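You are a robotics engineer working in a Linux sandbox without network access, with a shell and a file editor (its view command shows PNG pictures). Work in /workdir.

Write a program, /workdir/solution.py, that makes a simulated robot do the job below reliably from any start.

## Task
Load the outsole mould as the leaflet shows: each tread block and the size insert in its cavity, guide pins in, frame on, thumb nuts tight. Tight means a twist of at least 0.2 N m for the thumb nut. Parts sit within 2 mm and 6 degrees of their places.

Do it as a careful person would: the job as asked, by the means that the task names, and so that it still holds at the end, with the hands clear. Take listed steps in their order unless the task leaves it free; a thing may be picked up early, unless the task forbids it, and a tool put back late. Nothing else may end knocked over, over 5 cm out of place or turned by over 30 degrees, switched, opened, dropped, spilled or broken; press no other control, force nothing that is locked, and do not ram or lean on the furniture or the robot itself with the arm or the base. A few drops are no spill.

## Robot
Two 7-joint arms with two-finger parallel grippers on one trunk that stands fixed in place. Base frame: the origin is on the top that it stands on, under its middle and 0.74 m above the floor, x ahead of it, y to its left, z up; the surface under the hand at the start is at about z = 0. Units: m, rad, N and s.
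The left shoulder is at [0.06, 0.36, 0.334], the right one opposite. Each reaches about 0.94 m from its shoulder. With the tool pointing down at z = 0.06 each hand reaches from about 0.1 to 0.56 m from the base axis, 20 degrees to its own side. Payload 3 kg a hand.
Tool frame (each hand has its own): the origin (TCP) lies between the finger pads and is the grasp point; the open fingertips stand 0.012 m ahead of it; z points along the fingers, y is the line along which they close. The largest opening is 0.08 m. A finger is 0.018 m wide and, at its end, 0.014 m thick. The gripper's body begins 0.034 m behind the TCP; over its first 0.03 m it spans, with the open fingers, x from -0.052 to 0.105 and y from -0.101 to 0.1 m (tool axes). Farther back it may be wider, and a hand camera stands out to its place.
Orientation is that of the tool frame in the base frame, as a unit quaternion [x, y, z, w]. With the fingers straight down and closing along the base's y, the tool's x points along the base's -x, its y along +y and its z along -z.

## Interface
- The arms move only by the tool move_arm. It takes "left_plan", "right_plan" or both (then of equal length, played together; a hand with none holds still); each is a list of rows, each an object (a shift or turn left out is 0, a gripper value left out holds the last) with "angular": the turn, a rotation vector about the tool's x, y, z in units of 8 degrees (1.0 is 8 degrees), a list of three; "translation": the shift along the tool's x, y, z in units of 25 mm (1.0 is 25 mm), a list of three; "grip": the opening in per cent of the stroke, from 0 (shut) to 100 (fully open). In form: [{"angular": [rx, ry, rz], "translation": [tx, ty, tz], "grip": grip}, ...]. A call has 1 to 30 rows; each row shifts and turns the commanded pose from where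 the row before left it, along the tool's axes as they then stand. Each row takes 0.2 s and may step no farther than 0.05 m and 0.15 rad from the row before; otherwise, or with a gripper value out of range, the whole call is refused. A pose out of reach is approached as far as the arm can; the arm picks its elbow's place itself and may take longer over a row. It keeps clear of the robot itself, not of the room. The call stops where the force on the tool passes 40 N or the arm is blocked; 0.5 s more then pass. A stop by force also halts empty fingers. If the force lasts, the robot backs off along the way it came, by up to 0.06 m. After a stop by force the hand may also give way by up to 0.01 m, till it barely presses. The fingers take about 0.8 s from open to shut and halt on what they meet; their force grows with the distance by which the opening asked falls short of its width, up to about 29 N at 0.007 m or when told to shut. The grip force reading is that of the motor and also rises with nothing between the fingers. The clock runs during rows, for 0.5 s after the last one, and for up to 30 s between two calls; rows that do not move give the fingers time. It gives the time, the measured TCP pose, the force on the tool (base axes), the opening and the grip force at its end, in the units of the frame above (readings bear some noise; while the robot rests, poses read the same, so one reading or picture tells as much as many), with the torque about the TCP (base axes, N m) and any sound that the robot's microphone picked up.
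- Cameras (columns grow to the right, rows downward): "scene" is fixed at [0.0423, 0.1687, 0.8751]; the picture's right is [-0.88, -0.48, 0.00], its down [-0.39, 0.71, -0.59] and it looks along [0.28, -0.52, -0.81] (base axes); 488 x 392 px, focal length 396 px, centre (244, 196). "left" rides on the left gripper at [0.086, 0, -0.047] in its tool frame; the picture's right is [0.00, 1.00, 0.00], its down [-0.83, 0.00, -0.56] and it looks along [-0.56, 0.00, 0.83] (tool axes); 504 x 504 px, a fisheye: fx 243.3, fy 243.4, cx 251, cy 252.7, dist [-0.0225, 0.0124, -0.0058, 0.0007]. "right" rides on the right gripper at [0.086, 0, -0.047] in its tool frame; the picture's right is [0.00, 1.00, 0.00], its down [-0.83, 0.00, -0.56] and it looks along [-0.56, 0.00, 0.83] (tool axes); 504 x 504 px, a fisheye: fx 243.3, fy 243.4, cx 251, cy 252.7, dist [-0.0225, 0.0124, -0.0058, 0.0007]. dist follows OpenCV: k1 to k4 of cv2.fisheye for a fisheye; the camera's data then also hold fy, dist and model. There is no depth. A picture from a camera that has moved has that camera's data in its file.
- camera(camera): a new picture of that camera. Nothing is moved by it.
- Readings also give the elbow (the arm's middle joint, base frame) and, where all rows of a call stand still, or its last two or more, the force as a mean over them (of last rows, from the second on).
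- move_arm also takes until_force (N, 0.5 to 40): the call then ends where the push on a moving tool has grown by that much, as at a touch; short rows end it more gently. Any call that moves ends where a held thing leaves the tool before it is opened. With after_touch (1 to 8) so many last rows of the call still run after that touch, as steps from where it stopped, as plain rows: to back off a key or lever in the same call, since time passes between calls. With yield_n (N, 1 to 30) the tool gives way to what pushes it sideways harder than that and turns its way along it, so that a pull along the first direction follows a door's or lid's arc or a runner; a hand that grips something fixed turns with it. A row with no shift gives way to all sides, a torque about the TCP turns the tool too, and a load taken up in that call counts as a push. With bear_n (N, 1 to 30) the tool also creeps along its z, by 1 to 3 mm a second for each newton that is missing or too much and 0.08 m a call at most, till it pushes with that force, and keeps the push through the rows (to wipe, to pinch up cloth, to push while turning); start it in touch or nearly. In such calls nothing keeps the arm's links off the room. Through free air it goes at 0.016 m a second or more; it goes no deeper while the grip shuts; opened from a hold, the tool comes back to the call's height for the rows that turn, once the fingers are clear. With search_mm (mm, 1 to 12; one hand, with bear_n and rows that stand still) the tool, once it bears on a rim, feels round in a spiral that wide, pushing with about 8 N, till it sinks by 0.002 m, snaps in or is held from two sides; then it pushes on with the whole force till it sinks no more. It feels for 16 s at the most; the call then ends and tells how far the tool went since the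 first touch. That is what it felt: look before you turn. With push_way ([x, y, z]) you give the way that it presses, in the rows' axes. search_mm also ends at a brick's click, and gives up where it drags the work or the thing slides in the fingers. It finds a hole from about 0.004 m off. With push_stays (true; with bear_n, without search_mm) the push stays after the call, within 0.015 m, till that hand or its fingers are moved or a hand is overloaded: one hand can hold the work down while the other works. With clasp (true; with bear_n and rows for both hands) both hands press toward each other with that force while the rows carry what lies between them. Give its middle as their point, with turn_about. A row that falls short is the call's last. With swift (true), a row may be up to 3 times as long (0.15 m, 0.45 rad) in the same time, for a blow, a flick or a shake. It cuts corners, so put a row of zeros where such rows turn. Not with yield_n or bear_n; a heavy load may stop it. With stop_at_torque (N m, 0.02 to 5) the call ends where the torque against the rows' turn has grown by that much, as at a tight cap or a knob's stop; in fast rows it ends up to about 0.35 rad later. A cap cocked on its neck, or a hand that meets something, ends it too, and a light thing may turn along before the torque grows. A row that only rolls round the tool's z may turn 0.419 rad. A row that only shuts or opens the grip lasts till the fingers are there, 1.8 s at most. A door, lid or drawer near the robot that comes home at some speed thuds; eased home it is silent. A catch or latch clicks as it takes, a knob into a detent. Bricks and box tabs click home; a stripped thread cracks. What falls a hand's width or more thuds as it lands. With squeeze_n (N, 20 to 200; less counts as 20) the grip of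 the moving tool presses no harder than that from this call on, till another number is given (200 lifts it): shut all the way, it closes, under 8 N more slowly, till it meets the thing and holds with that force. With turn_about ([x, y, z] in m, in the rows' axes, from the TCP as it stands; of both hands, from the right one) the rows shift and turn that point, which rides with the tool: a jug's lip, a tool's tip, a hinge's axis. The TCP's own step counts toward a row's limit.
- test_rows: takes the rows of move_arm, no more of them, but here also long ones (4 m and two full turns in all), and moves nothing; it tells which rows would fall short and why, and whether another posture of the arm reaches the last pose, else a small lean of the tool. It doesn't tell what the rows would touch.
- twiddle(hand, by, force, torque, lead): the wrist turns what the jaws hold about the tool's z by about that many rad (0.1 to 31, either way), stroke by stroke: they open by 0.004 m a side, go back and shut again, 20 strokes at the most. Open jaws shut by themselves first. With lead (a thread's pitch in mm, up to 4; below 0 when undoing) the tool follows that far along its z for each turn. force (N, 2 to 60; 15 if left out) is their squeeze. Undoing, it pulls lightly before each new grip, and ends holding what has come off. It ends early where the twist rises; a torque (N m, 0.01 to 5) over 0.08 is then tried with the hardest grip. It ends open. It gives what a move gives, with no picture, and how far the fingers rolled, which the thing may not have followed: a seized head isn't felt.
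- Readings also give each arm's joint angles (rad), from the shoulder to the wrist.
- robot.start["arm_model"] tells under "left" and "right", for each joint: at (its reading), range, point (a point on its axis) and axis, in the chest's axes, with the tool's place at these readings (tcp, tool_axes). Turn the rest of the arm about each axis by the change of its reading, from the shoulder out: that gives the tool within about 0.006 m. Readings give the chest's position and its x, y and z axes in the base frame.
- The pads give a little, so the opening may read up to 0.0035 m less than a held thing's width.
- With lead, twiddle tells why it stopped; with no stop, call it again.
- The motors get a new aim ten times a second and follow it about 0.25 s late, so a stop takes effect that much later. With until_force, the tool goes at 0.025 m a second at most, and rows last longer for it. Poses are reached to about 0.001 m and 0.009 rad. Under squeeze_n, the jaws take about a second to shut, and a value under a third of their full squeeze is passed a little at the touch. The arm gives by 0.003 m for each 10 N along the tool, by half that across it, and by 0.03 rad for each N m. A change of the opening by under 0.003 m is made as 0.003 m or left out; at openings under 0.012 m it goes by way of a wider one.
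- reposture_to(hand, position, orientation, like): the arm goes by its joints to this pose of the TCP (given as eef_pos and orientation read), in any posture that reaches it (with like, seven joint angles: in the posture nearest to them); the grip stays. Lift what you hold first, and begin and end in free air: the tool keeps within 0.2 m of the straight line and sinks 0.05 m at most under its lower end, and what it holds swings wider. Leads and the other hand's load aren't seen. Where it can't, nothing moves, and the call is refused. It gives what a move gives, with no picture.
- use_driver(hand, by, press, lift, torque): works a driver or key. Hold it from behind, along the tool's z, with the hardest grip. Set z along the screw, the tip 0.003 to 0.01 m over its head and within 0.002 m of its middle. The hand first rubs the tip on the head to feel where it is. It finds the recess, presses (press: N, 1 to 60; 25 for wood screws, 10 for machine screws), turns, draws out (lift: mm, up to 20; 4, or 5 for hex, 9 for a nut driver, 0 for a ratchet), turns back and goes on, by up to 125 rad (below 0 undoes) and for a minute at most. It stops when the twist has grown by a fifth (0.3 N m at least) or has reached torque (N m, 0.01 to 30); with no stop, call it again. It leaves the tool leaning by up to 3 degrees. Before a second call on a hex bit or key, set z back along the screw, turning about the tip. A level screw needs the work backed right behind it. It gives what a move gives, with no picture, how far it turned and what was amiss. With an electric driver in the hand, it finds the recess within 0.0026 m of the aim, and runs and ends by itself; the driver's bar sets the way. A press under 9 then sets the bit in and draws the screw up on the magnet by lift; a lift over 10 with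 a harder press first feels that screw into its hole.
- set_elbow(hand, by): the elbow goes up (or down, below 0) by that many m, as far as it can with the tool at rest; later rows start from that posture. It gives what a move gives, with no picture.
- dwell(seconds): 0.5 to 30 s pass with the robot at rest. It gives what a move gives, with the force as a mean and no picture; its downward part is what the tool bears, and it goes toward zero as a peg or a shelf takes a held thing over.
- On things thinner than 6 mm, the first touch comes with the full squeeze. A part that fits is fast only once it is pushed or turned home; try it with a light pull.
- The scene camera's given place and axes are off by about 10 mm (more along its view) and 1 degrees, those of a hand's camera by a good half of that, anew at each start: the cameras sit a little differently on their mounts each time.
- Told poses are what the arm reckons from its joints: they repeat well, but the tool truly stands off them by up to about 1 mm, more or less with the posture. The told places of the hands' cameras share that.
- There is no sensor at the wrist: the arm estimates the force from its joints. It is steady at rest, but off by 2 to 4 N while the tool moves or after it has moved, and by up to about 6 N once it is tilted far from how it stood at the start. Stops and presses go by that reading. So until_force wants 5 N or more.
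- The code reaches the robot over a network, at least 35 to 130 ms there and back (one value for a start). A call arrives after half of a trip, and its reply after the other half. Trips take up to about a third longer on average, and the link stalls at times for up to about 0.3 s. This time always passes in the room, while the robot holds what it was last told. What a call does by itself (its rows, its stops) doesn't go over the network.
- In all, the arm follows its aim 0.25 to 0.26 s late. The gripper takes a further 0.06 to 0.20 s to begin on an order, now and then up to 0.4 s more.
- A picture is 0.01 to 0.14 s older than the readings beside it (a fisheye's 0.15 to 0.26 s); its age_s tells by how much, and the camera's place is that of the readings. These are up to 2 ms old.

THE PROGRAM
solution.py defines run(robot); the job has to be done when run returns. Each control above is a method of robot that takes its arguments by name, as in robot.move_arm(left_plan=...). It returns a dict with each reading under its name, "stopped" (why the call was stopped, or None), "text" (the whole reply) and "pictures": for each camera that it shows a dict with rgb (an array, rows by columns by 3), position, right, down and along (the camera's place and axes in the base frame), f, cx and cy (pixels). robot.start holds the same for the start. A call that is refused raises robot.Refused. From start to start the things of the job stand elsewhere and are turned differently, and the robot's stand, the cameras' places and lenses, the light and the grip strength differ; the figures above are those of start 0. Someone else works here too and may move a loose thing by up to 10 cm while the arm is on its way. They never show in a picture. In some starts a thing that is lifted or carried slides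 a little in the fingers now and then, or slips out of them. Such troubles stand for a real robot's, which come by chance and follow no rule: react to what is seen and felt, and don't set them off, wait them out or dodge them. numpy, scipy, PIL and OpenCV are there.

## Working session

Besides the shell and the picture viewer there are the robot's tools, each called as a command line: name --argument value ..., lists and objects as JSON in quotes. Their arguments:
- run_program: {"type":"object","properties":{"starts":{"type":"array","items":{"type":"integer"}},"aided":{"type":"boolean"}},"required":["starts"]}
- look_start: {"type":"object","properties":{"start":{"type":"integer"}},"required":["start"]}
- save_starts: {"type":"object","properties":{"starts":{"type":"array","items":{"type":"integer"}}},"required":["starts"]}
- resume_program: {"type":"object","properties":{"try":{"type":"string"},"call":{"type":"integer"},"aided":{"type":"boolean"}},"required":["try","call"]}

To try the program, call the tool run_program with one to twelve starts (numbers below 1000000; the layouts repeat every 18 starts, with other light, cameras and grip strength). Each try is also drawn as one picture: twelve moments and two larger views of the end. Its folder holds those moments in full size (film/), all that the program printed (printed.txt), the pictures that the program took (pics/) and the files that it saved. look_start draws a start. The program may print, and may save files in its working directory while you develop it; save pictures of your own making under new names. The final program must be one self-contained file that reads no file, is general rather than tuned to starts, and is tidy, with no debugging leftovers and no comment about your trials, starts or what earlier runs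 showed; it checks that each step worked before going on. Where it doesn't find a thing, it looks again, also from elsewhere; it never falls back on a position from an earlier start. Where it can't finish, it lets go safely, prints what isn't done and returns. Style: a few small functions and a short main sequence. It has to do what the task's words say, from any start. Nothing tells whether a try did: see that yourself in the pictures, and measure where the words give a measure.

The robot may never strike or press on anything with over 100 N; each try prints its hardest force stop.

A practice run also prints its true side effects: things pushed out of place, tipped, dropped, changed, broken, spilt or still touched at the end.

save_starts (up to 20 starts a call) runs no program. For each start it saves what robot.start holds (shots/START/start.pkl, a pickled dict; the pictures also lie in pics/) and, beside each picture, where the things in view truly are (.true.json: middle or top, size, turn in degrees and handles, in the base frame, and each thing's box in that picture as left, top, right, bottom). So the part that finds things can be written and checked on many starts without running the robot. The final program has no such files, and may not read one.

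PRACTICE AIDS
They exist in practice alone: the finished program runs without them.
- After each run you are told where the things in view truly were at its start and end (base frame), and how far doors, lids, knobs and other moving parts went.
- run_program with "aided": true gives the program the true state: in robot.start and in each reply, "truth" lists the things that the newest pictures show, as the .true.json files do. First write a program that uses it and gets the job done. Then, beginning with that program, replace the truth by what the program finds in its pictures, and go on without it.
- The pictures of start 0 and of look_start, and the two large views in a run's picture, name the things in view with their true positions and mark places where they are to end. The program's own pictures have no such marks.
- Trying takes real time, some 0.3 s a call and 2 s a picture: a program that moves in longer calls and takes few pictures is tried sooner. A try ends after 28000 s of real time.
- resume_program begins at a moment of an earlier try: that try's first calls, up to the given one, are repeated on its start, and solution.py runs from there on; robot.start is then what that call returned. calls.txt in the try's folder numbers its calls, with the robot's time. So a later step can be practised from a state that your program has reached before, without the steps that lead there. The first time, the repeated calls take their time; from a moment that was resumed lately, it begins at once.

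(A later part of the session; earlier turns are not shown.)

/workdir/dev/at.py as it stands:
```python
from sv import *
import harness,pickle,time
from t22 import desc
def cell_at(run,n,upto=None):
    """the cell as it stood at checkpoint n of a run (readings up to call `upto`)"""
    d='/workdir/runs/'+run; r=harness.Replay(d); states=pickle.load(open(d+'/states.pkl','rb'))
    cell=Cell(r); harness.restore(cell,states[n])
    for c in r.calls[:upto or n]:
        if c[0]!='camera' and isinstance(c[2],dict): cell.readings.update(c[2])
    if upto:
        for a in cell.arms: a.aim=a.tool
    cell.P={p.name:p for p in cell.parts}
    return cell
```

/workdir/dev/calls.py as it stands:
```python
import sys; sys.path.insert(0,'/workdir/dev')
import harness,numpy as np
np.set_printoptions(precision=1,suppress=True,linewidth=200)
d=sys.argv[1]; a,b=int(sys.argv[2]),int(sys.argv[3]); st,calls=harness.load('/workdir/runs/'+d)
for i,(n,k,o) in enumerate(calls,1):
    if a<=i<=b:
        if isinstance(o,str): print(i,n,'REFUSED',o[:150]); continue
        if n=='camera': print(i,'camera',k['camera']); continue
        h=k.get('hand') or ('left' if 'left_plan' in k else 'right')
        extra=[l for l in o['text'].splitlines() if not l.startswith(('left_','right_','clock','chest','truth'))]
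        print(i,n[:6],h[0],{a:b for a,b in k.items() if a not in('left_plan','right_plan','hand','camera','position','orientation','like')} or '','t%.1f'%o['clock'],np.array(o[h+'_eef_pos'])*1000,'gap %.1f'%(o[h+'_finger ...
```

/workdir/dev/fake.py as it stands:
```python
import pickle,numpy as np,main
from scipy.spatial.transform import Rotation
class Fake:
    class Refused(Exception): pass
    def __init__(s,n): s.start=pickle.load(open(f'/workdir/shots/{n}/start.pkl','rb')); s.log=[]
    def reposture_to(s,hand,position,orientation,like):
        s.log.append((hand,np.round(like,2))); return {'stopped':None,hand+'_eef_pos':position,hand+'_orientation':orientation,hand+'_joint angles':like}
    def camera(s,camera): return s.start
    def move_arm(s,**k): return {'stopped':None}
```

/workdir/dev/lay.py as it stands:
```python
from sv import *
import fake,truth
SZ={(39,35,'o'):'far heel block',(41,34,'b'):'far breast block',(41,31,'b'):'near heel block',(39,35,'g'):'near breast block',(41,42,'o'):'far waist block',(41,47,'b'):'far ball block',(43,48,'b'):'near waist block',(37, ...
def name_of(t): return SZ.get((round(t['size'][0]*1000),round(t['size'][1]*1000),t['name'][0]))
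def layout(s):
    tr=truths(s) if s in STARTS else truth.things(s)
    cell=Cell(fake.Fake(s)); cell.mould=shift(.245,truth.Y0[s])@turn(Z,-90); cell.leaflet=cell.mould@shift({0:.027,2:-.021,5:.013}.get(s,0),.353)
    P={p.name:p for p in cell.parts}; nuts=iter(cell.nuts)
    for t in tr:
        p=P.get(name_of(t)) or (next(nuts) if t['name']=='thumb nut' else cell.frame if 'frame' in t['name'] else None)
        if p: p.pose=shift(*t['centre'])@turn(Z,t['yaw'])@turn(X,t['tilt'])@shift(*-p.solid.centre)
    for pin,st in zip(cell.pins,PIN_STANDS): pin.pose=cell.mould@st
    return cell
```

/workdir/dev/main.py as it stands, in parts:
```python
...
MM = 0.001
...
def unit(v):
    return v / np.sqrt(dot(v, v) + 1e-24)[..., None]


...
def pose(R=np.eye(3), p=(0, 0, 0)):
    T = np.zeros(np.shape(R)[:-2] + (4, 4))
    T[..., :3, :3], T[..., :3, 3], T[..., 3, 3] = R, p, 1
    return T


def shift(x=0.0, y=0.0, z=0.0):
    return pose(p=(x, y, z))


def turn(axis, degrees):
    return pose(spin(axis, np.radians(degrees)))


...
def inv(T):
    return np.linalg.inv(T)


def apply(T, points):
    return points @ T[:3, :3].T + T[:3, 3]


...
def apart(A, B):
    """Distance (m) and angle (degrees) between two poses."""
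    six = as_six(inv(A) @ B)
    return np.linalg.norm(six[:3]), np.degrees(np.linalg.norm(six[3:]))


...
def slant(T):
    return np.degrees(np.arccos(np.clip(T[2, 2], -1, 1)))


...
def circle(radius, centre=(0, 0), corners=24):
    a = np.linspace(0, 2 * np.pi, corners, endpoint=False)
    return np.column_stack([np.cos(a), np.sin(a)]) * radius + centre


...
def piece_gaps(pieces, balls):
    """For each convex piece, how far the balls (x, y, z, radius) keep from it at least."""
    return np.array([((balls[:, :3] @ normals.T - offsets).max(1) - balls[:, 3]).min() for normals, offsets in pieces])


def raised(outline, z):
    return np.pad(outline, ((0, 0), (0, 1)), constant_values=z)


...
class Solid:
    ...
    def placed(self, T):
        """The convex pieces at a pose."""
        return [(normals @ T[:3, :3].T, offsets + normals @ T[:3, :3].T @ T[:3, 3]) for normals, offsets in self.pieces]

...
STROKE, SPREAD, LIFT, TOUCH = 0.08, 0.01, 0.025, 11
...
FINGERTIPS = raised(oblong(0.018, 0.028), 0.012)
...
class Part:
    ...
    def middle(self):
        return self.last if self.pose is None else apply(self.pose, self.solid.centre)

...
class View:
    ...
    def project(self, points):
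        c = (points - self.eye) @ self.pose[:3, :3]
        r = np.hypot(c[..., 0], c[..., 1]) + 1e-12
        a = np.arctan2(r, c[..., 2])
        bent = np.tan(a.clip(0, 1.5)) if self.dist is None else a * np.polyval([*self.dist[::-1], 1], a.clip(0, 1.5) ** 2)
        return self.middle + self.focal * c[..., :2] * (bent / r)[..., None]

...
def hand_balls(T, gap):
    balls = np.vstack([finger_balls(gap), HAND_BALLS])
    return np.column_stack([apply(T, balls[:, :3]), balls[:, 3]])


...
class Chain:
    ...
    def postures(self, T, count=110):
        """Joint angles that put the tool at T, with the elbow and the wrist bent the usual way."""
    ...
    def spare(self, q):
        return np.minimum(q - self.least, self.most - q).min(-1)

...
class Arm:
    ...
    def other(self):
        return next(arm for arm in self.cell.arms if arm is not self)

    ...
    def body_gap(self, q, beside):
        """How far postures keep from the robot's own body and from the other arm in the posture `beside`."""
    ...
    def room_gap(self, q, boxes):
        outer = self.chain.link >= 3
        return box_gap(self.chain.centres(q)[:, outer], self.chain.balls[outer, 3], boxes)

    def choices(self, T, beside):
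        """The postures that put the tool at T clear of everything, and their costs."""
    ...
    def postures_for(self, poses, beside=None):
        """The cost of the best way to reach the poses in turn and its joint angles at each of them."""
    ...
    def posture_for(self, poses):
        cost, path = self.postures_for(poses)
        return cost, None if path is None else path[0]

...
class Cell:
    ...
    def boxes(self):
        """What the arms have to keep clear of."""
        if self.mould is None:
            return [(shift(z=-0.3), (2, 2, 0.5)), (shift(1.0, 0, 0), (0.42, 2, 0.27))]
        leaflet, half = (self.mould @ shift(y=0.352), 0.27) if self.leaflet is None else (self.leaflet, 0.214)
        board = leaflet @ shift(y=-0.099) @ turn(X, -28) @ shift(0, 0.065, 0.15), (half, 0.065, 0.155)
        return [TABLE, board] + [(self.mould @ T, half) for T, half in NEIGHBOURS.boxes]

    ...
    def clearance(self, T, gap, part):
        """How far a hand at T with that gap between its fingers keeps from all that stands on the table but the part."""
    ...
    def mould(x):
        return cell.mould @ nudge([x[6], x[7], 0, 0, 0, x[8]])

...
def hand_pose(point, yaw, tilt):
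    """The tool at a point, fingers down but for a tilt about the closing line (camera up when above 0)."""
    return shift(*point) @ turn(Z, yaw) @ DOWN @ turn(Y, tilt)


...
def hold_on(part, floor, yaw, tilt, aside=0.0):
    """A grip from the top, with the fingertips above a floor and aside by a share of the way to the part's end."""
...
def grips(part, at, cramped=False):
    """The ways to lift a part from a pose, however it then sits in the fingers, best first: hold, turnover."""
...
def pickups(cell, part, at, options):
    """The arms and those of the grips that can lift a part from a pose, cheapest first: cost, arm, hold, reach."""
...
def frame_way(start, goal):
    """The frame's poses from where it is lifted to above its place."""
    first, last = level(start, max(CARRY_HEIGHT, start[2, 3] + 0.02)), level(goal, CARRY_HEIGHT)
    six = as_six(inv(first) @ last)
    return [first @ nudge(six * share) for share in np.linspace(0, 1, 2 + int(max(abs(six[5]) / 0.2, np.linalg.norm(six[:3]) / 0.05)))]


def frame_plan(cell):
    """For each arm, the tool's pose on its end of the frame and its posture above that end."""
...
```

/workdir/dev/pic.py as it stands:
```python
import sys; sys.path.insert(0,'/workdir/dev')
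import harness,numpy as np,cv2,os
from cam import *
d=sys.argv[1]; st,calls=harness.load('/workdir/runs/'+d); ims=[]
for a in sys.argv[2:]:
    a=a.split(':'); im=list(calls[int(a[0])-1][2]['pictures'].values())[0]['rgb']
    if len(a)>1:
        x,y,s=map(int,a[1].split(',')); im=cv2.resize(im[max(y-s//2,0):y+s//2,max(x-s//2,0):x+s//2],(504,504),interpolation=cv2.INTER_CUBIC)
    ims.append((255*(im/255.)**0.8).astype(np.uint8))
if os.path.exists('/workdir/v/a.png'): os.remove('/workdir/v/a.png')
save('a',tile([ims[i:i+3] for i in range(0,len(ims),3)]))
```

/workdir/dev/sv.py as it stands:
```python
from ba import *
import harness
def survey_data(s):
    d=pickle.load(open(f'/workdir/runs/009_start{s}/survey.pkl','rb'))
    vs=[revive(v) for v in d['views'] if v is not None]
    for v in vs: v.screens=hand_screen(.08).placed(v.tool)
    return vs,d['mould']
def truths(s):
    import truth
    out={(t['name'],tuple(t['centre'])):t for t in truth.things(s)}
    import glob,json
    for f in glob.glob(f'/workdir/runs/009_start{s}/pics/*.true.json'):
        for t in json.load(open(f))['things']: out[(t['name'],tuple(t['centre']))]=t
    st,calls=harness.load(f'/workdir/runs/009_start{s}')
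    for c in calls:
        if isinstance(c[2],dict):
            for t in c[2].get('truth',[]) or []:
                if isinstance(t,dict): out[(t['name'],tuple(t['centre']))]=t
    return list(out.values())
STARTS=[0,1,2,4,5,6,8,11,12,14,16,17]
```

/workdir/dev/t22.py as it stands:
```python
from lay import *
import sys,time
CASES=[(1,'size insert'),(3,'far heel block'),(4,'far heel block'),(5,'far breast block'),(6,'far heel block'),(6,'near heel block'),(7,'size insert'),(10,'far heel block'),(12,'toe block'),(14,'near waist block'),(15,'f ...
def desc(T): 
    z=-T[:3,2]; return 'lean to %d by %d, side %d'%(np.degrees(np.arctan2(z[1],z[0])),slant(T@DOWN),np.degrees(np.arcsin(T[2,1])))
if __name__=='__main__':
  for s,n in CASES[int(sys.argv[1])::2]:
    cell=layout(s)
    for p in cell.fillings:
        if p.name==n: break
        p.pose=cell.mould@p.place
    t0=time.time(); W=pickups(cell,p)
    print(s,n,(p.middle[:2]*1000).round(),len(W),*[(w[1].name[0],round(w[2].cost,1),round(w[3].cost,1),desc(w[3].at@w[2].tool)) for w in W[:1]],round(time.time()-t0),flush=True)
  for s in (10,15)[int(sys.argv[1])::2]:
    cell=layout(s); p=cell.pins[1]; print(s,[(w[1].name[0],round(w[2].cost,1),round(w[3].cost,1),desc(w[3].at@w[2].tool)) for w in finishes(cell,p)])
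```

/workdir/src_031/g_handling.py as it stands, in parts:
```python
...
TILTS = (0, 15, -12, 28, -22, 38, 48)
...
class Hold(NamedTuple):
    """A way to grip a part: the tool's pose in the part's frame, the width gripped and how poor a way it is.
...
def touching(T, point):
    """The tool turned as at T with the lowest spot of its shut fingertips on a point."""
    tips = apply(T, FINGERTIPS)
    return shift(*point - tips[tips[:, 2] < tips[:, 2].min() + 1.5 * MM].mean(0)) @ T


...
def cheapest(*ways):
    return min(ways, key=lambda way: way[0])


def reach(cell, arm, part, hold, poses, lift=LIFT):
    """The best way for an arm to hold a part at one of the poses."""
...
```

```bash
cd /workdir && sed -n 9,32p runs/032_start37/log.txt | cut -c1-150 | grep -v noticed; cat > dev/p6.py <<'E'
from at import *
cell=cell_at('032_start37',406)
for p in cell.parts[-5:]: print(p.name,p.pose is not None and ((apply(inv(cell.mould),p.middle)*1e3).round(),round(slant(p.pose))))
start,goal=cell.frame.pose,cell.mould@cell.frame.place
way=[shift(z=0.07)@start,start,*frame_way(start,goal),shift(z=0.01)@goal]
for rail,arm in zip(END_RAILS,cell.arms):
  for yaw in (90,270):
    for tilt in (0,15,27,34,42):
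        T=shift(*rail+9*MM*np.sin(np.radians(tilt))*Z)@hand_pose((0,0,0),yaw,tilt)@shift(z=-0.012)
        print(arm.name,yaw,tilt,'room %.1f'%(cell.clearance(start@T,RAIL_WIDTH+SPREAD,cell.frame)*1e3),[len(arm.choices(W@T,arm.other.rest)[0]) for W in way],round(arm.postures_for([W@T for W in way])[0],1))
E
cd dev; python p6.py
```

```text
   view 180 0
   view -90 0.87
left 3 mount [ 4.1 -3.7  1.1  6.1  2.4 -4.2  1.   0.1 -3.8] rms 0.16
mould [ 245.04 -349.93] -89.89603597224594
frame 0.91 [ -3.01 173.03  11.54   4.06   4.82   3.  ] leaflet [  0.79 352.57   0.     0.     0.    -1.03]
   examined far thumb nut 0.49 slant 2 [-323.9  310.1    7.1] 3 TRUE [ 0.4 -0.5  1.9] yaw 138 tilt 0 call 45
   examined near thumb nut 0.51 slant 85 [112.3 167.1  11.6] 3 TRUE none call 53
size insert call 53 t 105
   relay size insert left tilt 0 0 slant 0 0 width 35 0.6 1.1 0.4 
   confirm size insert 0.82 [0.4 -1.0 -0.1 | 0.0 -0.0 -0.0] TRUE [-0.3  0.3  0.1] yaw -0 tilt 0
   grip 21.6 of 34.5 [0.9 -0.5 0.1 | -0.0 -0.0 0.0]
size insert call 66 t 132
heel guide pin (array([-130.,   51.,   26.]), 0)
toe guide pin (array([135., -50.,  26.]), 0)
frame (array([ -3., 173.,  16.]), 0)
far thumb nut (array([-324.,  310.,    9.]), 2)
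near thumb nut (array([112., 167.,  13.]), 85)
left 90 0 room 15.6 [11, 11, 11, 11, 11, 10, 9, 10] 0.3
left 90 15 room 15.6 [11, 11, 11, 11, 11, 11, 10, 10] 0.3
left 90 27 room 15.6 [11, 9, 10, 11, 11, 12, 12, 11] 0.3
left 90 34 room 15.1 [9, 8, 9, 10, 11, 10, 11, 11] 0.4
left 90 42 room -8.1 [8, 0, 0, 9, 10, 11, 11, 10] inf
left 270 0 room 5.0 [11, 11, 11, 11, 11, 10, 9, 10] 0.4
left 270 15 room 15.6 [11, 10, 11, 11, 10, 10, 0, 0] inf
left 270 27 room 15.6 [9, 9, 9, 6, 5, 0, 0, 0] inf
left 270 34 room 15.6 [5, 7, 7, 6, 0, 0, 0, 0] inf
left 270 42 room 14.3 [3, 4, 5, 4, 0, 0, 0, 3] inf
right 90 0 room -8.8 [14, 13, 14, 16, 9, 6, 0, 0] inf
right 90 15 room -7.4 [14, 13, 16, 14, 14, 10, 4, 8] 1.0
right 90 27 room -5.3 [13, 12, 16, 13, 15, 14, 10, 11] 0.7
right 90 34 room -4.1 [13, 0, 14, 13, 15, 13, 15, 13] inf
right 90 42 room -13.6 [0, 0, 0, 12, 14, 15, 14, 16] inf
right 270 0 room -0.5 [12, 0, 16, 12, 5, 4, 0, 0] inf
right 270 15 room -8.2 [4, 0, 0, 0, 0, 0, 0, 0] inf
right 270 27 room -7.9 [0, 0, 0, 0, 0, 0, 0, 0] inf
right 270 34 room -7.8 [0, 0, 0, 0, 0, 0, 0, 0] inf
right 270 42 room -7.8 [0, 0, 0, 0, 0, 0, 0, 0] inf
```

```bash
cd /workdir && cat > dev/p7.py <<'E'
from at import *
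for run,n in (('032_start37',406),('032_start38',55)):
    cell=cell_at(run,n); p=cell.nuts[1]; F=cell.frame.pose
    for o in cell.fillings: o.pose=cell.mould@o.place; o.done=True
    print((apply(inv(F),p.middle)*1e3).round(),'axis',(inv(F)@p.pose)[:3,2].round(2))
    try: frame_plan(cell)
    except Trouble as t: print(t)
    for cramped in (False,True):
        t0=time.time(); r=pickups(cell,p,p.pose,grips(p,p.pose,cramped)); print(cramped,len(r),round(time.time()-t0))
        for c,arm,h,b in r[:2]: print('    ',round(c,1),arm.name,desc(b.at@h.tool),'w %.0f'%(h.width*1e3),'room %.1f'%(cell.clearance(b.at@h.tool,h.width+SPREAD,p)*1e3),round(b.cost,1),'tcp z',round((b.at@h.tool)[2,3]*1e3))
E
cd dev; python p7.py; cd ..; python dev/pic.py 032_start37 49 51 53 > /dev/null; python dev/calls.py 032_start37 45 54 | cut -c1-60
```

```text
[115.  -6.   2.] axis [-0.57  0.82  0.07]
   frame plan inf None
it is out of reach
False 0 1
True 18 3
     2.0 right lean to 35 by 29, side 0 w 21 room 2.6 0.6 tcp z 35
     2.5 right lean to 45 by 29, side 0 w 21 room 2.6 0.7 tcp z 35
[-110.    5.    2.] axis [ 1.   -0.04 -0.01]
   frame plan inf None
it is out of reach
False 0 1
True 77 6
     2.6 right lean to -92 by 44, side 0 w 21 room 1.7 1.2 tcp z 34
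     3.0 right lean to -82 by 44, side 0 w 21 room 1.7 1.3 tcp z 34
45 camera right
46 repost r  t92.7 [ 483.1 -115.4  556.5] gap 80.1 F [1.9 1.
47 repost r  t95.3 [ 427.4 -456.7  102.5] gap 80.1 F [-1.2  
48 camera right
49 repost r  t100.2 [ 434.  -457.1  102.1] gap 80.1 F [-3.5 
50 camera right
51 repost r  t103.3 [ 442.1 -429.6  148.9] gap 80.1 F [-1.4 
52 repost r  t105.3 [ 442.5 -416.5   71.8] gap 80.1 F [-1.6 
53 camera right
54 repost r  t109.3 [ 454.2 -459.7  223.1] gap 80.1 F [-0.9 Traceback (most recent call last):
  File "/workdir/dev/pic.py", line 6, in <module>
    a=a.split(':'); im=list(calls[int(a[0])-1][2]['pictures'].values())[0]['rgb']
                       ~~~~~~~~~~~~~~~~~~~~~~~~~~~~~~~~~~~~~~~~~~~~~~~~^^^
IndexError: list index out of range
```

```bash
cd /workdir && cp -r src src_032 && cat >> src/g_handling.py <<'E'


def hooks(part, way):
    """The ways to set the shut fingertips behind a part that is to be pushed some way, best first."""
    points, pieces, found = apply(part.pose, part.solid.corners), part.solid.placed(part.pose), []
    low, high = points[:, 2].min() + 3 * MM, points[:, 2].max() - 5 * MM
    for height, yaw, tilt in itertools.product((low, (low + high) / 2 + 2 * MM, high), range(0, 360, 15), TILTS):
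        T = touching(hand_pose((0, 0, 0), yaw, tilt), np.append(part.middle[:2], height))
        while piece_gaps(pieces, hand_balls(T, 0)).min() < 3 * MM:
            T = shift(*-2 * MM * way) @ T
        askew = abs(np.sin(2 * (np.radians(yaw) - np.arctan2(way[1], way[0]))))
        found.append(Hold(inv(part.pose) @ T, -SPREAD, abs(tilt) / 50 + (height - low) / 0.03 + 0.5 * askew))
    return sorted(found, key=lambda hold: hold.cost)


def push_plan(cell, part):
    """A plan that pushes a part to where it can be gripped: arm, hold, both reaches."""
    best, pieces, options = (np.inf,), cell.pieces(part), grips(part, part.pose)[::2]
    outline = np.pad(apply(part.pose, part.solid.corners), ((0, 0), (0, 1)))
    for way in raised(circle(1, corners=16), 0):
        room = [piece_gaps(pieces, outline + np.append(way * run, 0)).min() for run in np.arange(0, 0.071, 0.01)]
        goal = shift(*way * 0.01 * (np.cumprod(np.greater(room, min(room[0], 0) - MM)).sum() - 1)) @ part.pose
        picks = apart(goal, part.pose)[0] > 0.025 and pickups(cell, part, goal, options)
        for hold, arm in itertools.product(hooks(part, way) if picks else (), cell.arms):
            if hold.cost + 0.3 * picks[0][0] + 0.8 < best[0]:
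                begin = reach(cell, arm, part, hold, [part.pose])
                end = reach(cell, arm, part, hold, [goal]) if np.isfinite(begin.cost) else begin
                if np.isfinite(end.cost):
                    strain, q = arm.posture_for([begin.hover, begin.at @ hold.tool, end.at @ hold.tool])
                    cost = hold.cost + 0.3 * picks[0][0] + begin.cost + 0.5 * strain
                    best = cheapest(best, (cost, arm, hold, begin._replace(posture=q), end))
    print('   push plan', best[0])  #DBG
    return best[1:]
E
./build.sh; cat > dev/p8.py <<'E'
from at import *
from lay import layout
def show(cell,p,tag):
    t0=time.time(); r=push_plan(cell,p)
    if not r: print(tag,p.name,(p.middle*1e3).round(),'NONE',round(time.time()-t0)); return
    arm,h,b,e=r; T=b.at@h.tool
    print(tag,p.name,(p.middle*1e3).round(),arm.name,desc(T),'tips',(apply(T,FINGERTIPS).mean(0)*1e3).round(),'by',((e.at-b.at)[:2,3]*1e3).round(),'room %.1f'%(cell.clearance(T,0,p)*1e3),round(b.cost,1),round(time.time()-t0),'s',flush=True)
k=int(sys.argv[1])
if k==0:
  for run,n in (('032_start37',406),('032_start38',55)):
    cell=cell_at(run,n); p=cell.nuts[1]
    for o in cell.fillings: o.pose=cell.mould@o.place; o.done=True
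    show(cell,p,run)
  cell=cell_at('032_start38',71); p=cell.fillings[0]; p.pose=cell_at('032_start38',55).fillings[0].pose; p.pose=shift(.055,-.255)@turn(Z,79)@shift(*-p.solid.centre*(X+Y)); show(cell,p,'38')
for s,n,uv in [(3,'far heel block',0),(4,'far heel block',0),(6,'far heel block',0),(6,'near heel block',0),(15,'far front block',0),(15,'near front block',0),(11,'size insert',(-.261,.399))][:7*k]:
    cell=layout(s)
    for p in cell.fillings:
        if p.name==n: break
        p.pose=cell.mould@p.place; p.done=True
    if uv: p.pose=cell.mould@shift(*uv)@turn(Z,20)
    show(cell,p,s)
E
cd dev; (python p8.py 0 > /tmp/a.txt 2>&1 & python p8.py 1 > /tmp/b.txt 2>&1; wait); cat /tmp/a.txt /tmp/b.txt | grep -v "push plan" | cut -c1-200
```

```text
032_start37 near thumb nut [ 412. -462.   13.] NONE 0
032_start38 near thumb nut [ 417. -243.   13.] NONE 0
38 size insert [  55. -255.    8.] NONE 8
3 far heel block [ 622. -305.   10.] NONE 7
4 far heel block [ 147. -493.   10.] NONE 3
6 far heel block [  31. -240.   10.] NONE 8
6 near heel block [620. 214.  10.] NONE 5
15 far front block [ 129. -460.   10.] NONE 6
15 near front block [ 133. -533.   10.] NONE 3
11 size insert [642. -89.   8.] NONE 4
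```

```bash
cd /workdir && cat > dev/p9.py <<'E'
from at import *
from lay import layout
import collections
def study(cell,part):
    pieces, options = cell.pieces(part), grips(part, part.pose)[::2]
    outline = np.pad(apply(part.pose, part.solid.corners), ((0, 0), (0, 1)))
    print(part.name,(part.middle*1e3).round())
    for way in raised(circle(1, corners=16), 0):
        room = [piece_gaps(pieces, outline + np.append(way * run, 0)).min() for run in np.arange(0, 0.071, 0.01)]
        n=np.cumprod(np.greater(room, min(room[0], 0) - MM)).sum() - 1
        goal = shift(*way * 0.01 * n) @ part.pose
        picks = n>2 and pickups(cell, part, goal, options)
        C=collections.Counter()
        for hold in hooks(part,way) if picks else ():
            T=part.pose@hold.tool
            if cell.clearance(T,0,part)<.0005: C['room']+=1; continue
            for arm in cell.arms:
                if not np.isfinite(arm.posture_for([T])[0]): C['ik'+arm.name[0]]+=1; continue
                if not np.isfinite(reach(cell,arm,part,hold,[part.pose]).cost): C['hover']+=1; continue
                if cell.clearance(goal@hold.tool,0,part)<.0005: C['endroom']+=1; continue
                C['ok' if np.isfinite(reach(cell,arm,part,hold,[goal]).cost) else 'end']+=1
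        if picks: print('  ',round(np.degrees(np.arctan2(way[1],way[0]))),n,dict(C))
for s,n in [(4,'far heel block'),(15,'far front block'),(3,'far heel block')]:
    cell=layout(s)
    for p in cell.fillings:
        if p.name==n: break
        p.pose=cell.mould@p.place; p.done=True
    study(cell,p)
E
cd dev; python p9.py; grep -n "pose = \|MOULD = \|^TILTS" ../src/b_parts.py | head -3
```

```text
far heel block [ 147. -493.   10.]
   23 7 {'room': 502, 'ikl': 2, 'ikr': 2}
   68 4 {'room': 503, 'ikl': 1, 'ikr': 1}
far front block [ 129. -460.   10.]
   0 7 {'room': 504}
   23 7 {'room': 504}
   45 7 {'room': 502, 'ikl': 2, 'ikr': 2}
   -135 7 {'room': 504}
   -113 4 {'room': 504}
   -90 3 {'room': 504}
   -67 3 {'room': 504}
   -45 7 {'room': 504}
   -23 7 {'room': 504}
far heel block [ 622. -305.   10.]
   180 7 {'room': 504}
   -158 7 {'room': 504}
   -135 7 {'room': 504}
   -113 5 {'room': 504}
   -90 7 {'room': 504}
   -67 7 {'room': 504}
27:MOULD = Solid([layers(PLATE, 0, 20)], [(np.array(c[2]), 20, 1) for c in CAVITIES.values()]
```

```bash
cd /workdir/dev && cat > p10.py <<'E'
from at import *
from lay import layout
cell=layout(3); p=cell.fillings[1]
for h in hooks(p,-X)[:5]:
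    T=p.pose@h.tool; print((T[:3,3]*1e3).round(),desc(T),h.cost,cell.clearance(T,0,p),cell.clearance(T,0.02,p))
E
python p10.py; grep -n "^def hooks" -A3 main.py | head; grep -n "import" ba.py | head
```

```text
[ 652. -305.   15.] lean to -180 by 0, side 0 1.2246467991473532e-16 -0.06399999999999995 -0.06399999999999995
[ 656. -305.   15.] lean to -90 by 0, side 0 1.8369701987210297e-16 -0.06099999999999992 -0.06099999999999992
[ 652. -305.   15.] lean to 0 by 0, side 0 2.4492935982947064e-16 -0.06999999999999992 -0.06999999999999992
[ 656. -305.   15.] lean to 89 by 0, side 0 3.061616997868383e-16 -0.06099999999999992 -0.06099999999999992
[ 652. -305.   17.] lean to 180 by 11, side 0 0.2400000000000001 -0.06399999999999995 -0.06399999999999995
1524:def hooks(part, way):
1525-    """The ways to set the shut fingertips behind a part that is to be pushed some way, best first."""
1526-    points, pieces, found = apply(part.pose, part.solid.corners), part.solid.placed(part.pose), []
1527-    low, high = points[:, 2].min() + 3 * MM, points[:, 2].max() - 5 * MM
1:import sys; sys.path.insert(0,'/workdir/dev')
2:import pickle, main, numpy as np, cv2
3:from main import *
4:from scipy.spatial import cKDTree
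5:from cam import save, tile
```

```bash
cd /workdir/dev && cat > p11.py <<'E'
from at import *
from lay import layout
cell=layout(4); p=cell.fillings[1]; arm=cell.arms[1]
cell.fillings[0].pose=cell.mould@cell.fillings[0].place
print([((cell.mould@T)[:3,3]*1e3).round().tolist()+(h*1e3).round().tolist() for T,h in NEIGHBOURS.boxes[:5]])
# for fingertip positions round the block: which orientations are feasible
for dx,dy,z in [(0,0,13),(-15,0,13),(-25,0,4),(-30,-10,4),(0,-15,13),(-5,-30,4),(0,15,13),(15,0,13),(-10,10,13),(-10,-10,13),(10,10,13),(20,20,4),(30,-5,4)]:
    res=[]
    for yaw,tilt,roll in itertools.product(range(0,360,10),range(-28,69,8),(0,-15,15,-30,30)):
        T=touching(hand_pose((0,0,0),yaw,tilt)@turn(X,roll),np.array([p.middle[0]+dx*MM,p.middle[1]+dy*MM,z*MM]))
        room=cell.clearance(T,0,p)
        if room>.0005:
            q,c=arm.choices(T,arm.other.rest)
            if len(q): res.append((round(min(room,arm.body_gap(q,arm.other.rest).max())*1e3),desc(T),tilt,roll))
    res.sort(reverse=True); print(dx,dy,z,len(res),res[:1],'| no roll',len([r for r in res if r[3]==0]),[r for r in res if r[3]==0][:1],flush=True)
E
python p11.py | cut -c1-250
```

```text
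[[290.0, -584.0, 32.0, 26.0, 57.0, 132.0], [290.0, -584.0, 32.0, 16.0, 68.0, 132.0], [112.0, -580.0, -37.0, 32.0, 49.0, 63.0], [111.0, -580.0, -11.0, 22.0, 32.0, 89.0], [295.0, -785.0, 20.0, 165.0, 200.0, 120.0]]
0 0 13 1 [(8, 'lean to -9 by 32, side 29', -12, -30)] | no roll 0 []
-15 0 13 1 [(3, 'lean to -10 by 35, side 28', -20, -30)] | no roll 0 []
-25 0 4 0 [] | no roll 0 []
-30 -10 4 0 [] | no roll 0 []
0 -15 13 2 [(2, 'lean to 4 by 45, side -23', 36, 30)] | no roll 0 []
-5 -30 4 0 [] | no roll 0 []
0 15 13 1 [(0, 'lean to 0 by 51, side -21', 44, 30)] | no roll 0 []
15 0 13 7 [(6, 'lean to -6 by 30, side -29', 4, 30)] | no roll 2 [(1, 'lean to -9 by 28, side 0', -28, 0)]
-10 10 13 1 [(2, 'lean to -10 by 35, side 28', -20, -30)] | no roll 0 []
-10 -10 13 0 [] | no roll 0 []
10 10 13 4 [(13, 'lean to -6 by 30, side 29', -4, -30)] | no roll 0 []
20 20 4 6 [(8, 'lean to -19 by 32, side -29', 12, 30)] | no roll 2 [(5, 'lean to -9 by 28, side 0', -28, 0)]
30 -5 4 10 [(13, 'lean to 6 by 30, side -29', -4, 30)] | no roll 1 [(1, 'lean to -90 by 19, side 0', 20, 0)]
```

View /workdir/shots/4/pics/000_scene.png

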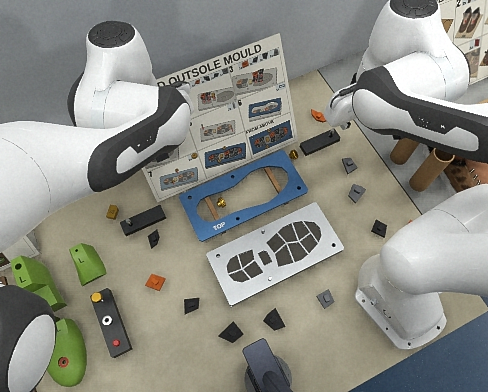

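```bash
cd /workdir/dev && cat > p12.py <<'E'
from sv import *
vs,m=survey_data(4)
P=np.array([.115,-.56,.02])
vs=sorted(vs,key=lambda v:np.linalg.norm(v.eye-P))[:3]
ims=[]
for v in vs:
    c=v.project(P[None])[0].round().astype(int); print(v.eye.round(2),c)
    im=v.rgb.astype(np.uint8); im=cv2.copyMakeBorder(im,110,110,110,110,0)[c[1]:c[1]+220,c[0]:c[0]+220]
    ims.append(cv2.resize(im,(520,520),interpolation=cv2.INTER_CUBIC))
cv2.imwrite('/workdir/v/a.png',np.hstack(ims)[...,::-1])
for t in truths(4):
    if t['centre'][1]<-.53: print(t['name'],t['centre'],t['size'],t['yaw'])
E
python p12.py
```

```text
[ 0.26 -0.36  0.26] [171  84]
[ 0.47 -0.38  0.26] [495 268]
[ 0.13 -0.15  0.27] [  5 203]
```

View /workdir/v/a.png

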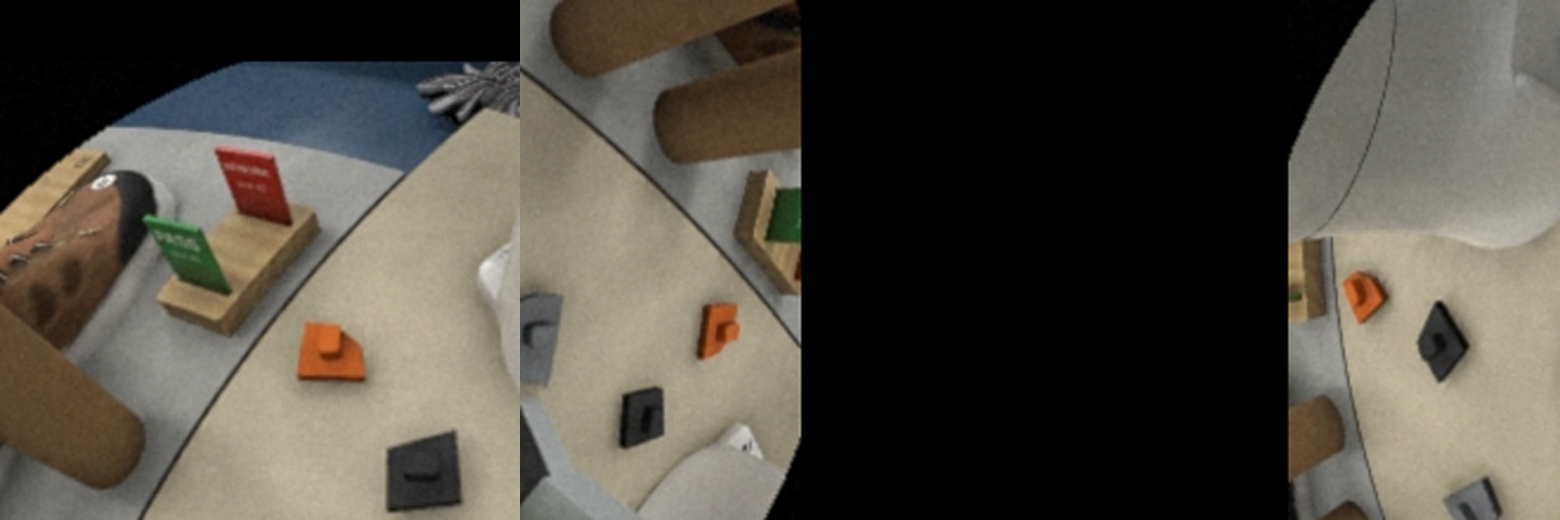

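```bash
cd /workdir/dev && cat > p13.py <<'E'
from at import *
from lay import layout
from scipy.optimize import minimize
cell=layout(4); p=cell.fillings[1]; arm=cell.arms[1]
cell.fillings[0].pose=cell.mould@cell.fillings[0].place
B=cell.boxes()
def terms(x,pt):
    T=touching(hand_pose((0,0,0),x[0],x[1])@turn(X,x[2]),pt)
    b=hand_balls(T,0); q=arm.chain.postures(T,60)
    if not len(q): return np.array([-50.]),T,None
    g=np.column_stack([arm.body_gap(q,arm.other.rest),arm.room_gap(q,B[:1]),arm.room_gap(q,B[2:4]),arm.room_gap(q,B[4:6]),(arm.chain.spare(q)-.03)*.3])
    i=g.min(1).argmax()
    return np.append(g[i],piece_gaps(cell.pieces(p),b).min())*1e3,T,q[i]
rng=np.random.default_rng(0)
for dx,dy,z in [(-17,0,13),(-12,-10,13),(-8,13,13),(0,0,13)][int(sys.argv[1])::2]:
    pt=np.array([p.middle[0]+dx*MM,p.middle[1]+dy*MM,z*MM])
    X0=rng.uniform([0,-35,-40],[360,65,40],(1500,3)); v=np.array([terms(x,pt)[0].min() for x in X0]); out=[]
    for i in np.argsort(-v)[:8]:
        r=minimize(lambda x:-terms(x,pt)[0].min(),X0[i],method='Nelder-Mead',options=dict(initial_simplex=X0[i]+np.vstack([0*X,6*np.eye(3)]),maxfev=120,xatol=.5,fatol=.2)); out.append((r.fun,r.x))
    out.sort(key=lambda o:o[0]); seen=[]
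    for f,x in out:
        if all(abs(x-s).max()>12 for s in seen):
            seen.append(x); t,T,q=terms(x,pt); print(dx,dy,x.round(),desc(T),t.round(),q.round(1) if q is not None else '',flush=True)
E
(python p13.py 0 > /tmp/a.txt 2>&1 & python p13.py 1 > /tmp/b.txt 2>&1; wait); echo "body table tubes cards spare pieces"; cat /tmp/a.txt /tmp/b.txt | cut -c1-200
```

```text
body table tubes cards spare pieces
-17 0 [108. -18. -33.] lean to -8 by 37, side 31 [15.  7.  8. 12.  7. 17.] [ 1.4  1.4 -1.   3.   1.5  1.5 -3.5]
-17 0 [254.  12.  28.] lean to -37 by 30, side -27 [ 3. 16.  2.  2.  2. 38.] [ 1.2  1.4 -1.1  3.   1.5  1.5  0. ]
-17 0 [-10.  53.   4.] lean to -4 by 52, side -2 [ 1. 15.  1.  1. 42. 12.] [-1.2  0.4  0.5  2.9 -0.8  1.   0.2]
-17 0 [340.  52.  17.] lean to 1 by 53, side -10 [ 1. 15.  1.  1. 45.  1.] [-1.3  0.4  0.6  2.9 -0.9  1.1  0.4]
-8 13 [ 95. -16. -32.] lean to -17 by 35, side 31 [13.  8.  9.  9.  8. 23.] [ 1.4  1.4 -1.1  3.   1.4  1.5 -3.3]
-8 13 [260.   8.  36.] lean to -20 by 36, side -35 [ 3.  3.  4. 22.  7. 30.] [ 1.2  1.  -1.1  3.   1.2  1.2  0.2]
-8 13 [338.  45.  18.] lean to 2 by 47, side -12 [ 3. 23.  3.  3.  8.  3.] [ 0.1  0.3 -0.6  3.  -0.4  0.7  0.1]
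-8 13 [ 89.  -3. -36.] lean to -5 by 35, side 35 [10.  3. 23.  3.  3. 26.] [ 1.4  1.3 -1.   3.   1.4  1.4 -3. ]
-8 13 [324.  51.  26.] lean to -4 by 55, side -15 [12. 12.  3.  2. 39.  2.] [ 0.1  0.4 -0.5  2.9 -0.3  0.8  0.1]
-12 -10 [105. -13. -34.] lean to -3 by 35, side 32 [21.  6.  7. 19.  6. 27.] [ 1.4  1.3 -1.   3.   1.4  1.3 -3.4]
-12 -10 [257. -10.  35.] lean to 0 by 35, side -34 [ 5.  5.  5.  5.  6. 21.] [ 1.4  1.4 -1.   3.   1.5  1.3  0.4]
-12 -10 [341.  45.  18.] lean to 5 by 47, side -12 [ 3. 23.  3.  3. 26.  3.] [-1.2  0.3  0.5  2.9 -1.   0.9  0.4]
-12 -10 [355.  46.   2.] lean to -2 by 46, side -1 [ 0. 23.  0.  4. 10. 18.] [ 0.1  0.3 -0.7  3.  -0.4  0.7 -0.2]
0 0 [ 99. -12. -32.] lean to -9 by 34, side 31 [22.  9.  9. 22.  9. 30.] [ 1.4  1.4 -1.1  3.   1.5  1.5 -3.3]
0 0 [341.  37.  17.] lean to 7 by 40, side -13 [ 7. 27.  7.  6. 10.  7.] [ 1.2  1.  -1.   3.   1.1  0.9 -0.9]
0 0 [259.  -7.  34.] lean to -1 by 34, side -33 [ 6.  6. 10. 14.  6. 26.] [ 1.3  1.1 -1.1  3.   1.3  1.1  0.4]
0 0 [-0. 36. -8.] lean to -13 by 36, side 6 [ 5. 36.  5.  5.  7. 26.] [ 1.   0.8 -1.1  3.   1.   0.9 -1.2]
0 0 [ 84.   8. -35.] lean to 4 by 35, side 34 [ 8.  5. 21.  5.  5. 29.] [ 1.5  1.3 -1.   3.   1.4  1.3 -2.8]
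0 0 [311.  40.  35.] lean to -1 by 51, side -26 [ 3.  3.  5.  8. 46.  5.] [-1.5  0.4  0.7  2.9 -0.9  1.1  0.8]
```

```bash
cd /workdir && cp src_032/g_handling.py src/g_handling.py && cat >> src/g_handling.py <<'E'


def hooks(cell, part, way):
    """A sample of the ways to set the shut fingertips behind a part that is to be pushed some way, best first."""
    heights, pieces = apply(part.pose, part.solid.corners)[:, 2], part.solid.placed(part.pose)
    yaws, tilts, rolls, rises = cell.rng.uniform((0, -28, -40, 0), (360, 60, 40, np.ptp(heights) - 7 * MM), (6000, 4)).T
    costs = abs(tilts) / 50 + abs(rolls) / 25 + rises / 0.03 + abs(np.sin(2 * (np.radians(yaws) - np.arctan2(*way[1::-1])))) / 2
    for cost, yaw, tilt, roll, rise in sorted(zip(costs, yaws, tilts, rolls, rises)):
        T = touching(hand_pose((0, 0, 0), yaw, tilt) @ turn(X, roll), np.append(part.middle[:2], heights.min() + 3 * MM + rise))
        while (gap := piece_gaps(pieces, hand_balls(T, 0)).min()) < 2 * MM:
            T = shift(*(gap - 3.5 * MM) * unit(way)) @ T
        yield Hold(inv(part.pose) @ T, -SPREAD, cost)


def ways_out(cell, part):
    """The shifts over the table that bring a part to where it can be gripped."""
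    pieces, options = cell.pieces(part), grips(part, part.pose)[::2]
    outline = np.pad(apply(part.pose, part.solid.corners), ((0, 0), (0, 1)))
    for step in raised(circle(0.01, corners=24), 0):
        room = np.array([piece_gaps(pieces, outline + np.append(step * i, 0)).min() for i in range(8)])
        steps = np.cumprod(room[1:] > min(room[0], 0) - MM).sum()
        yield from itertools.islice((step * i for i in range(3, steps + 1, 2)
                                     if pickups(cell, part, shift(*step * i) @ part.pose, options)), 1)


def push_plan(cell, part, shifts):
    """The best plan that pushes a part by one of the shifts: arm, hold, both reaches."""
    best = (np.inf,)
    for by in shifts:
        for hold in itertools.takewhile(lambda hold: hold.cost + 1.5 < best[0], hooks(cell, part, by)):
            for arm in cell.arms:
                begin = reach(cell, arm, part, hold, [part.pose])
                end = reach(cell, arm, part, hold, [shift(*by) @ part.pose]) if np.isfinite(begin.cost) else begin
                if np.isfinite(end.cost):
                    strain, q = arm.posture_for([begin.hover, begin.at @ hold.tool, end.at @ hold.tool, end.hover])
                    best = cheapest(best, (hold.cost + begin.cost + strain, arm, hold, begin._replace(posture=q), end))
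        print('   push', (by[:2] * 1000).round(), round(best[0], 1))  #DBG
    return best[1:]
E
./build.sh; cat > dev/p8.py <<'E'
from at import *
from lay import layout
def show(cell,p,tag,shifts=None):
    t0=time.time(); r=push_plan(cell,p,shifts or ways_out(cell,p))
    if not r: print(tag,p.name,(p.middle*1e3).round(),'NONE',round(time.time()-t0)); return
    arm,h,b,e=r; T=b.at@h.tool
    print(tag,p.name,(p.middle*1e3).round(),arm.name,desc(T),'tips',(apply(T,FINGERTIPS).mean(0)*1e3).round(),'by',((e.at-b.at)[:2,3]*1e3).round(),'room %.1f'%(cell.clearance(T,0,p)*1e3),round(b.cost,1),b.posture.round(1),round(time.time()-t0),'s',flush=True)
if __name__=='__main__':
 k=int(sys.argv[1])
 if k==0:
  for run,n,s in (('032_start37',406,1),('032_start38',55,-1)):
    cell=cell_at(run,n); p=cell.frame
    for o in cell.fillings: o.pose=cell.mould@o.place; o.done=True
    show(cell,p,run,[s*.035*p.pose[:3,0]*(X+Y)])
 for seed in range(k,4,2):
    cell=layout(4); cell.rng=np.random.default_rng(seed); p=cell.fillings[0]; p.pose=cell.mould@p.place
    if seed>1: cell.fillings[10].pose=None
    show(cell,cell.fillings[1],4)
E
cd dev; (python p8.py 0 > /tmp/a.txt 2>&1 & python p8.py 1 > /tmp/b.txt 2>&1; wait); cat /tmp/a.txt /tmp/b.txt | cut -c1-220
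```

```text
   push [  0. -35.] 0.7
032_start37 frame [ 418. -347.   16.] left lean to 110 by 1, side 0 tips [ 417. -174.   16.] by [  0. -35.] room 20.6 0.3 [ 0.9  0.6  0.   1.9 -0.   0.7  1. ] 0 s
   push [ 0. 35.] 1.4
032_start38 frame [ 411. -352.   15.] right lean to 110 by 1, side 0 tips [ 411. -524.   15.] by [ 0. 35.] room 27.8 0.6 [-1.2  0.1  0.7  2.8 -0.2  0.3 -0.3] 0 s
   push [68. 18.] inf
4 far heel block [ 147. -493.   10.] NONE 8
   push [68. 18.] inf
   push [49. 49.] inf
   push [25. 43.] inf
   push [13. 48.] inf
4 far heel block [ 147. -493.   10.] NONE 28
   push [68. 18.] inf
4 far heel block [ 147. -493.   10.] NONE 9
   push [68. 18.] inf
   push [49. 49.] inf
   push [25. 43.] inf
   push [13. 48.] inf
4 far heel block [ 147. -493.   10.] NONE 25
```

```bash
cd /workdir/dev && cat > p14.py <<'E'
from at import *
from lay import layout
import collections
cell=layout(4); p=cell.fillings[1]; arm=cell.arms[1]
cell.fillings[0].pose=cell.mould@cell.fillings[0].place; cell.fillings[10].pose=None
ok=lambda T:len(arm.choices(T,arm.other.rest)[0])
for by in ([68,18,0],[49,49,0],[25,43,0]):
  by=np.array(by)*MM; n=0
  for rep in range(3):
   for hold in hooks(cell,p,by):
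    T=p.pose@hold.tool
    if cell.clearance(T,0,p)>.0005 and ok(T):
        near=shift(z=LIFT)@T; n+=1
        if n<7: print(desc(T),(apply(T,FINGERTIPS).mean(0)*1e3).round(),'up',[ok(shift(z=z*MM)@T) for z in (0,8,15,25,40)],'hover',ok(near@shift(z=-.05)),ok(shift(*unit(by)*.045+.02*Z)@near),'stroke',[ok(shift(*by*s)@T) for s in (.25,.5,.75,1)],'endnear',ok(shift(*by)@near))
  print(by,n)
E
python p14.py | cut -c1-200
```

```text
[0.07 0.02 0.  ] 0
lean to -4 by 34, side 32 [ 123. -499.   24.] up [1, 0, 0, 0, 0] hover 0 0 stroke [1, 0, 0, 0] endnear 0
lean to 0 by 33, side -32 [ 125. -507.   23.] up [1, 0, 0, 0, 0] hover 2 0 stroke [1, 0, 0, 0] endnear 0
lean to 0 by 38, side 35 [ 123. -500.   26.] up [4, 3, 2, 1, 0] hover 0 0 stroke [0, 0, 0, 0] endnear 0
[0.05 0.05 0.  ] 3
lean to 6 by 40, side -8 [ 133. -516.   22.] up [4, 7, 5, 4, 4] hover 0 0 stroke [0, 0, 0, 0] endnear 0
lean to 10 by 37, side -33 [ 128. -508.   24.] up [1, 0, 0, 0, 0] hover 2 0 stroke [0, 0, 0, 0] endnear 0
lean to 9 by 50, side -22 [ 131. -515.   21.] up [11, 10, 10, 9, 6] hover 0 0 stroke [0, 0, 0, 0] endnear 0
lean to 9 by 47, side -24 [ 131. -513.   27.] up [8, 9, 7, 5, 4] hover 0 0 stroke [0, 0, 0, 0] endnear 0
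lean to 9 by 42, side -18 [ 132. -513.   25.] up [8, 5, 4, 4, 2] hover 0 0 stroke [0, 0, 0, 0] endnear 0
[0.03 0.04 0.  ] 5
```

```bash
cd /workdir/dev && cat > p15.py <<'E'
from at import *
from lay import layout
cell=layout(4); p=cell.fillings[1]; arm=cell.arms[1]
cell.fillings[0].pose=cell.mould@cell.fillings[0].place; cell.fillings[10].pose=None
ok=lambda T:len(arm.choices(T,arm.other.rest)[0])
base=p.pose.copy(); k=int(sys.argv[1])
for d in ([(0,0),(6,0),(12,0),(18,0)],[(0,-8),(8,8),(14,10),(25,5)])[k]:
  p.pose=shift(d[0]*MM,d[1]*MM)@base; found=[]
  for floor,yaw,tilt,aside in itertools.product((p.floor,3*MM),range(0,360,3),range(-28,61,3),(0,.5,-.5,.8,-.8,1,-1)):
    if abs((yaw+33+90)%180-90)>35 or (tilt>0)!=(abs((yaw+33+180)%360-180)<90) or abs(tilt)<20: continue
    h=hold_on(p,floor,yaw,tilt,aside); T=p.pose@h.tool
    if h.width<.07 and cell.clearance(T,h.width+SPREAD,p)>.0005 and ok(T):
        near=shift(z=LIFT)@T
        found.append((round(h.cost,1),round(floor*1e3),aside,round(h.width*1e3),desc(T),[ok(shift(z=z*MM)@T) for z in (0,25,50,70)],ok(near@shift(z=-.05))))
  found.sort(); print(d,len(found),len([f for f in found if min(f[5])]),*found[:2],sep=' | ',flush=True)
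E
(python p15.py 0 > /tmp/a.txt 2>&1 & python p15.py 1 > /tmp/b.txt 2>&1; wait); cat /tmp/a.txt /tmp/b.txt | cut -c1-220
```

```text
(0, 0) | 28 | 4 | (np.float64(2.0), 3, 0, 47, 'lean to -6 by 28, side 0', [1, 0, 0, 0], 0) | (np.float64(2.0), 12, 0, 15, 'lean to -6 by 34, side 0', [6, 5, 4, 0], 0)
(6, 0) | 45 | 4 | (np.float64(1.7), 12, 0, 15, 'lean to -3 by 28, side 0', [1, 0, 0, 0], 0) | (np.float64(1.7), 12, 0, 15, 'lean to -6 by 28, side 0', [1, 0, 0, 0], 0)
(12, 0) | 52 | 2 | (np.float64(1.7), 12, 0, 15, 'lean to -9 by 28, side 0', [2, 0, 0, 0], 0) | (np.float64(1.8), 3, 0, 49, 'lean to -8 by 22, side 0', [1, 0, 0, 0], 0)
(18, 0) | 55 | 0 | (np.float64(1.6), 12, 0, 15, 'lean to -9 by 25, side 0', [1, 0, 0, 0], 0) | (np.float64(1.6), 12, 0, 15, 'lean to -9 by 25, side 0', [1, 0, 0, 0], 0)
(0, -8) | 17 | 0 | (np.float64(1.8), 12, 0, 15, 'lean to -3 by 28, side 0', [1, 0, 0, 0], 0) | (np.float64(1.9), 12, 0, 15, 'lean to -3 by 31, side 0', [4, 1, 0, 0], 0)
(8, 8) | 54 | 8 | (np.float64(1.8), 12, 0, 15, 'lean to -6 by 28, side 0', [1, 0, 0, 0], 0) | (np.float64(1.8), 12, 0, 15, 'lean to -8 by 28, side 0', [2, 0, 0, 0], 0)
(14, 10) | 59 | 7 | (np.float64(1.7), 12, 0, 15, 'lean to -9 by 28, side 0', [2, 0, 0, 0], 0) | (np.float64(1.7), 12, 0, 16, 'lean to -12 by 28, side 0', [2, 0, 0, 0], 0)
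(25, 5) | 72 | 6 | (np.float64(1.5), 12, 0, 16, 'lean to -15 by 22, side 0', [1, 0, 0, 0], 0) | (np.float64(1.6), 12, 0, 16, 'lean to -12 by 25, side 0', [2, 0, 0, 0], 0)
```

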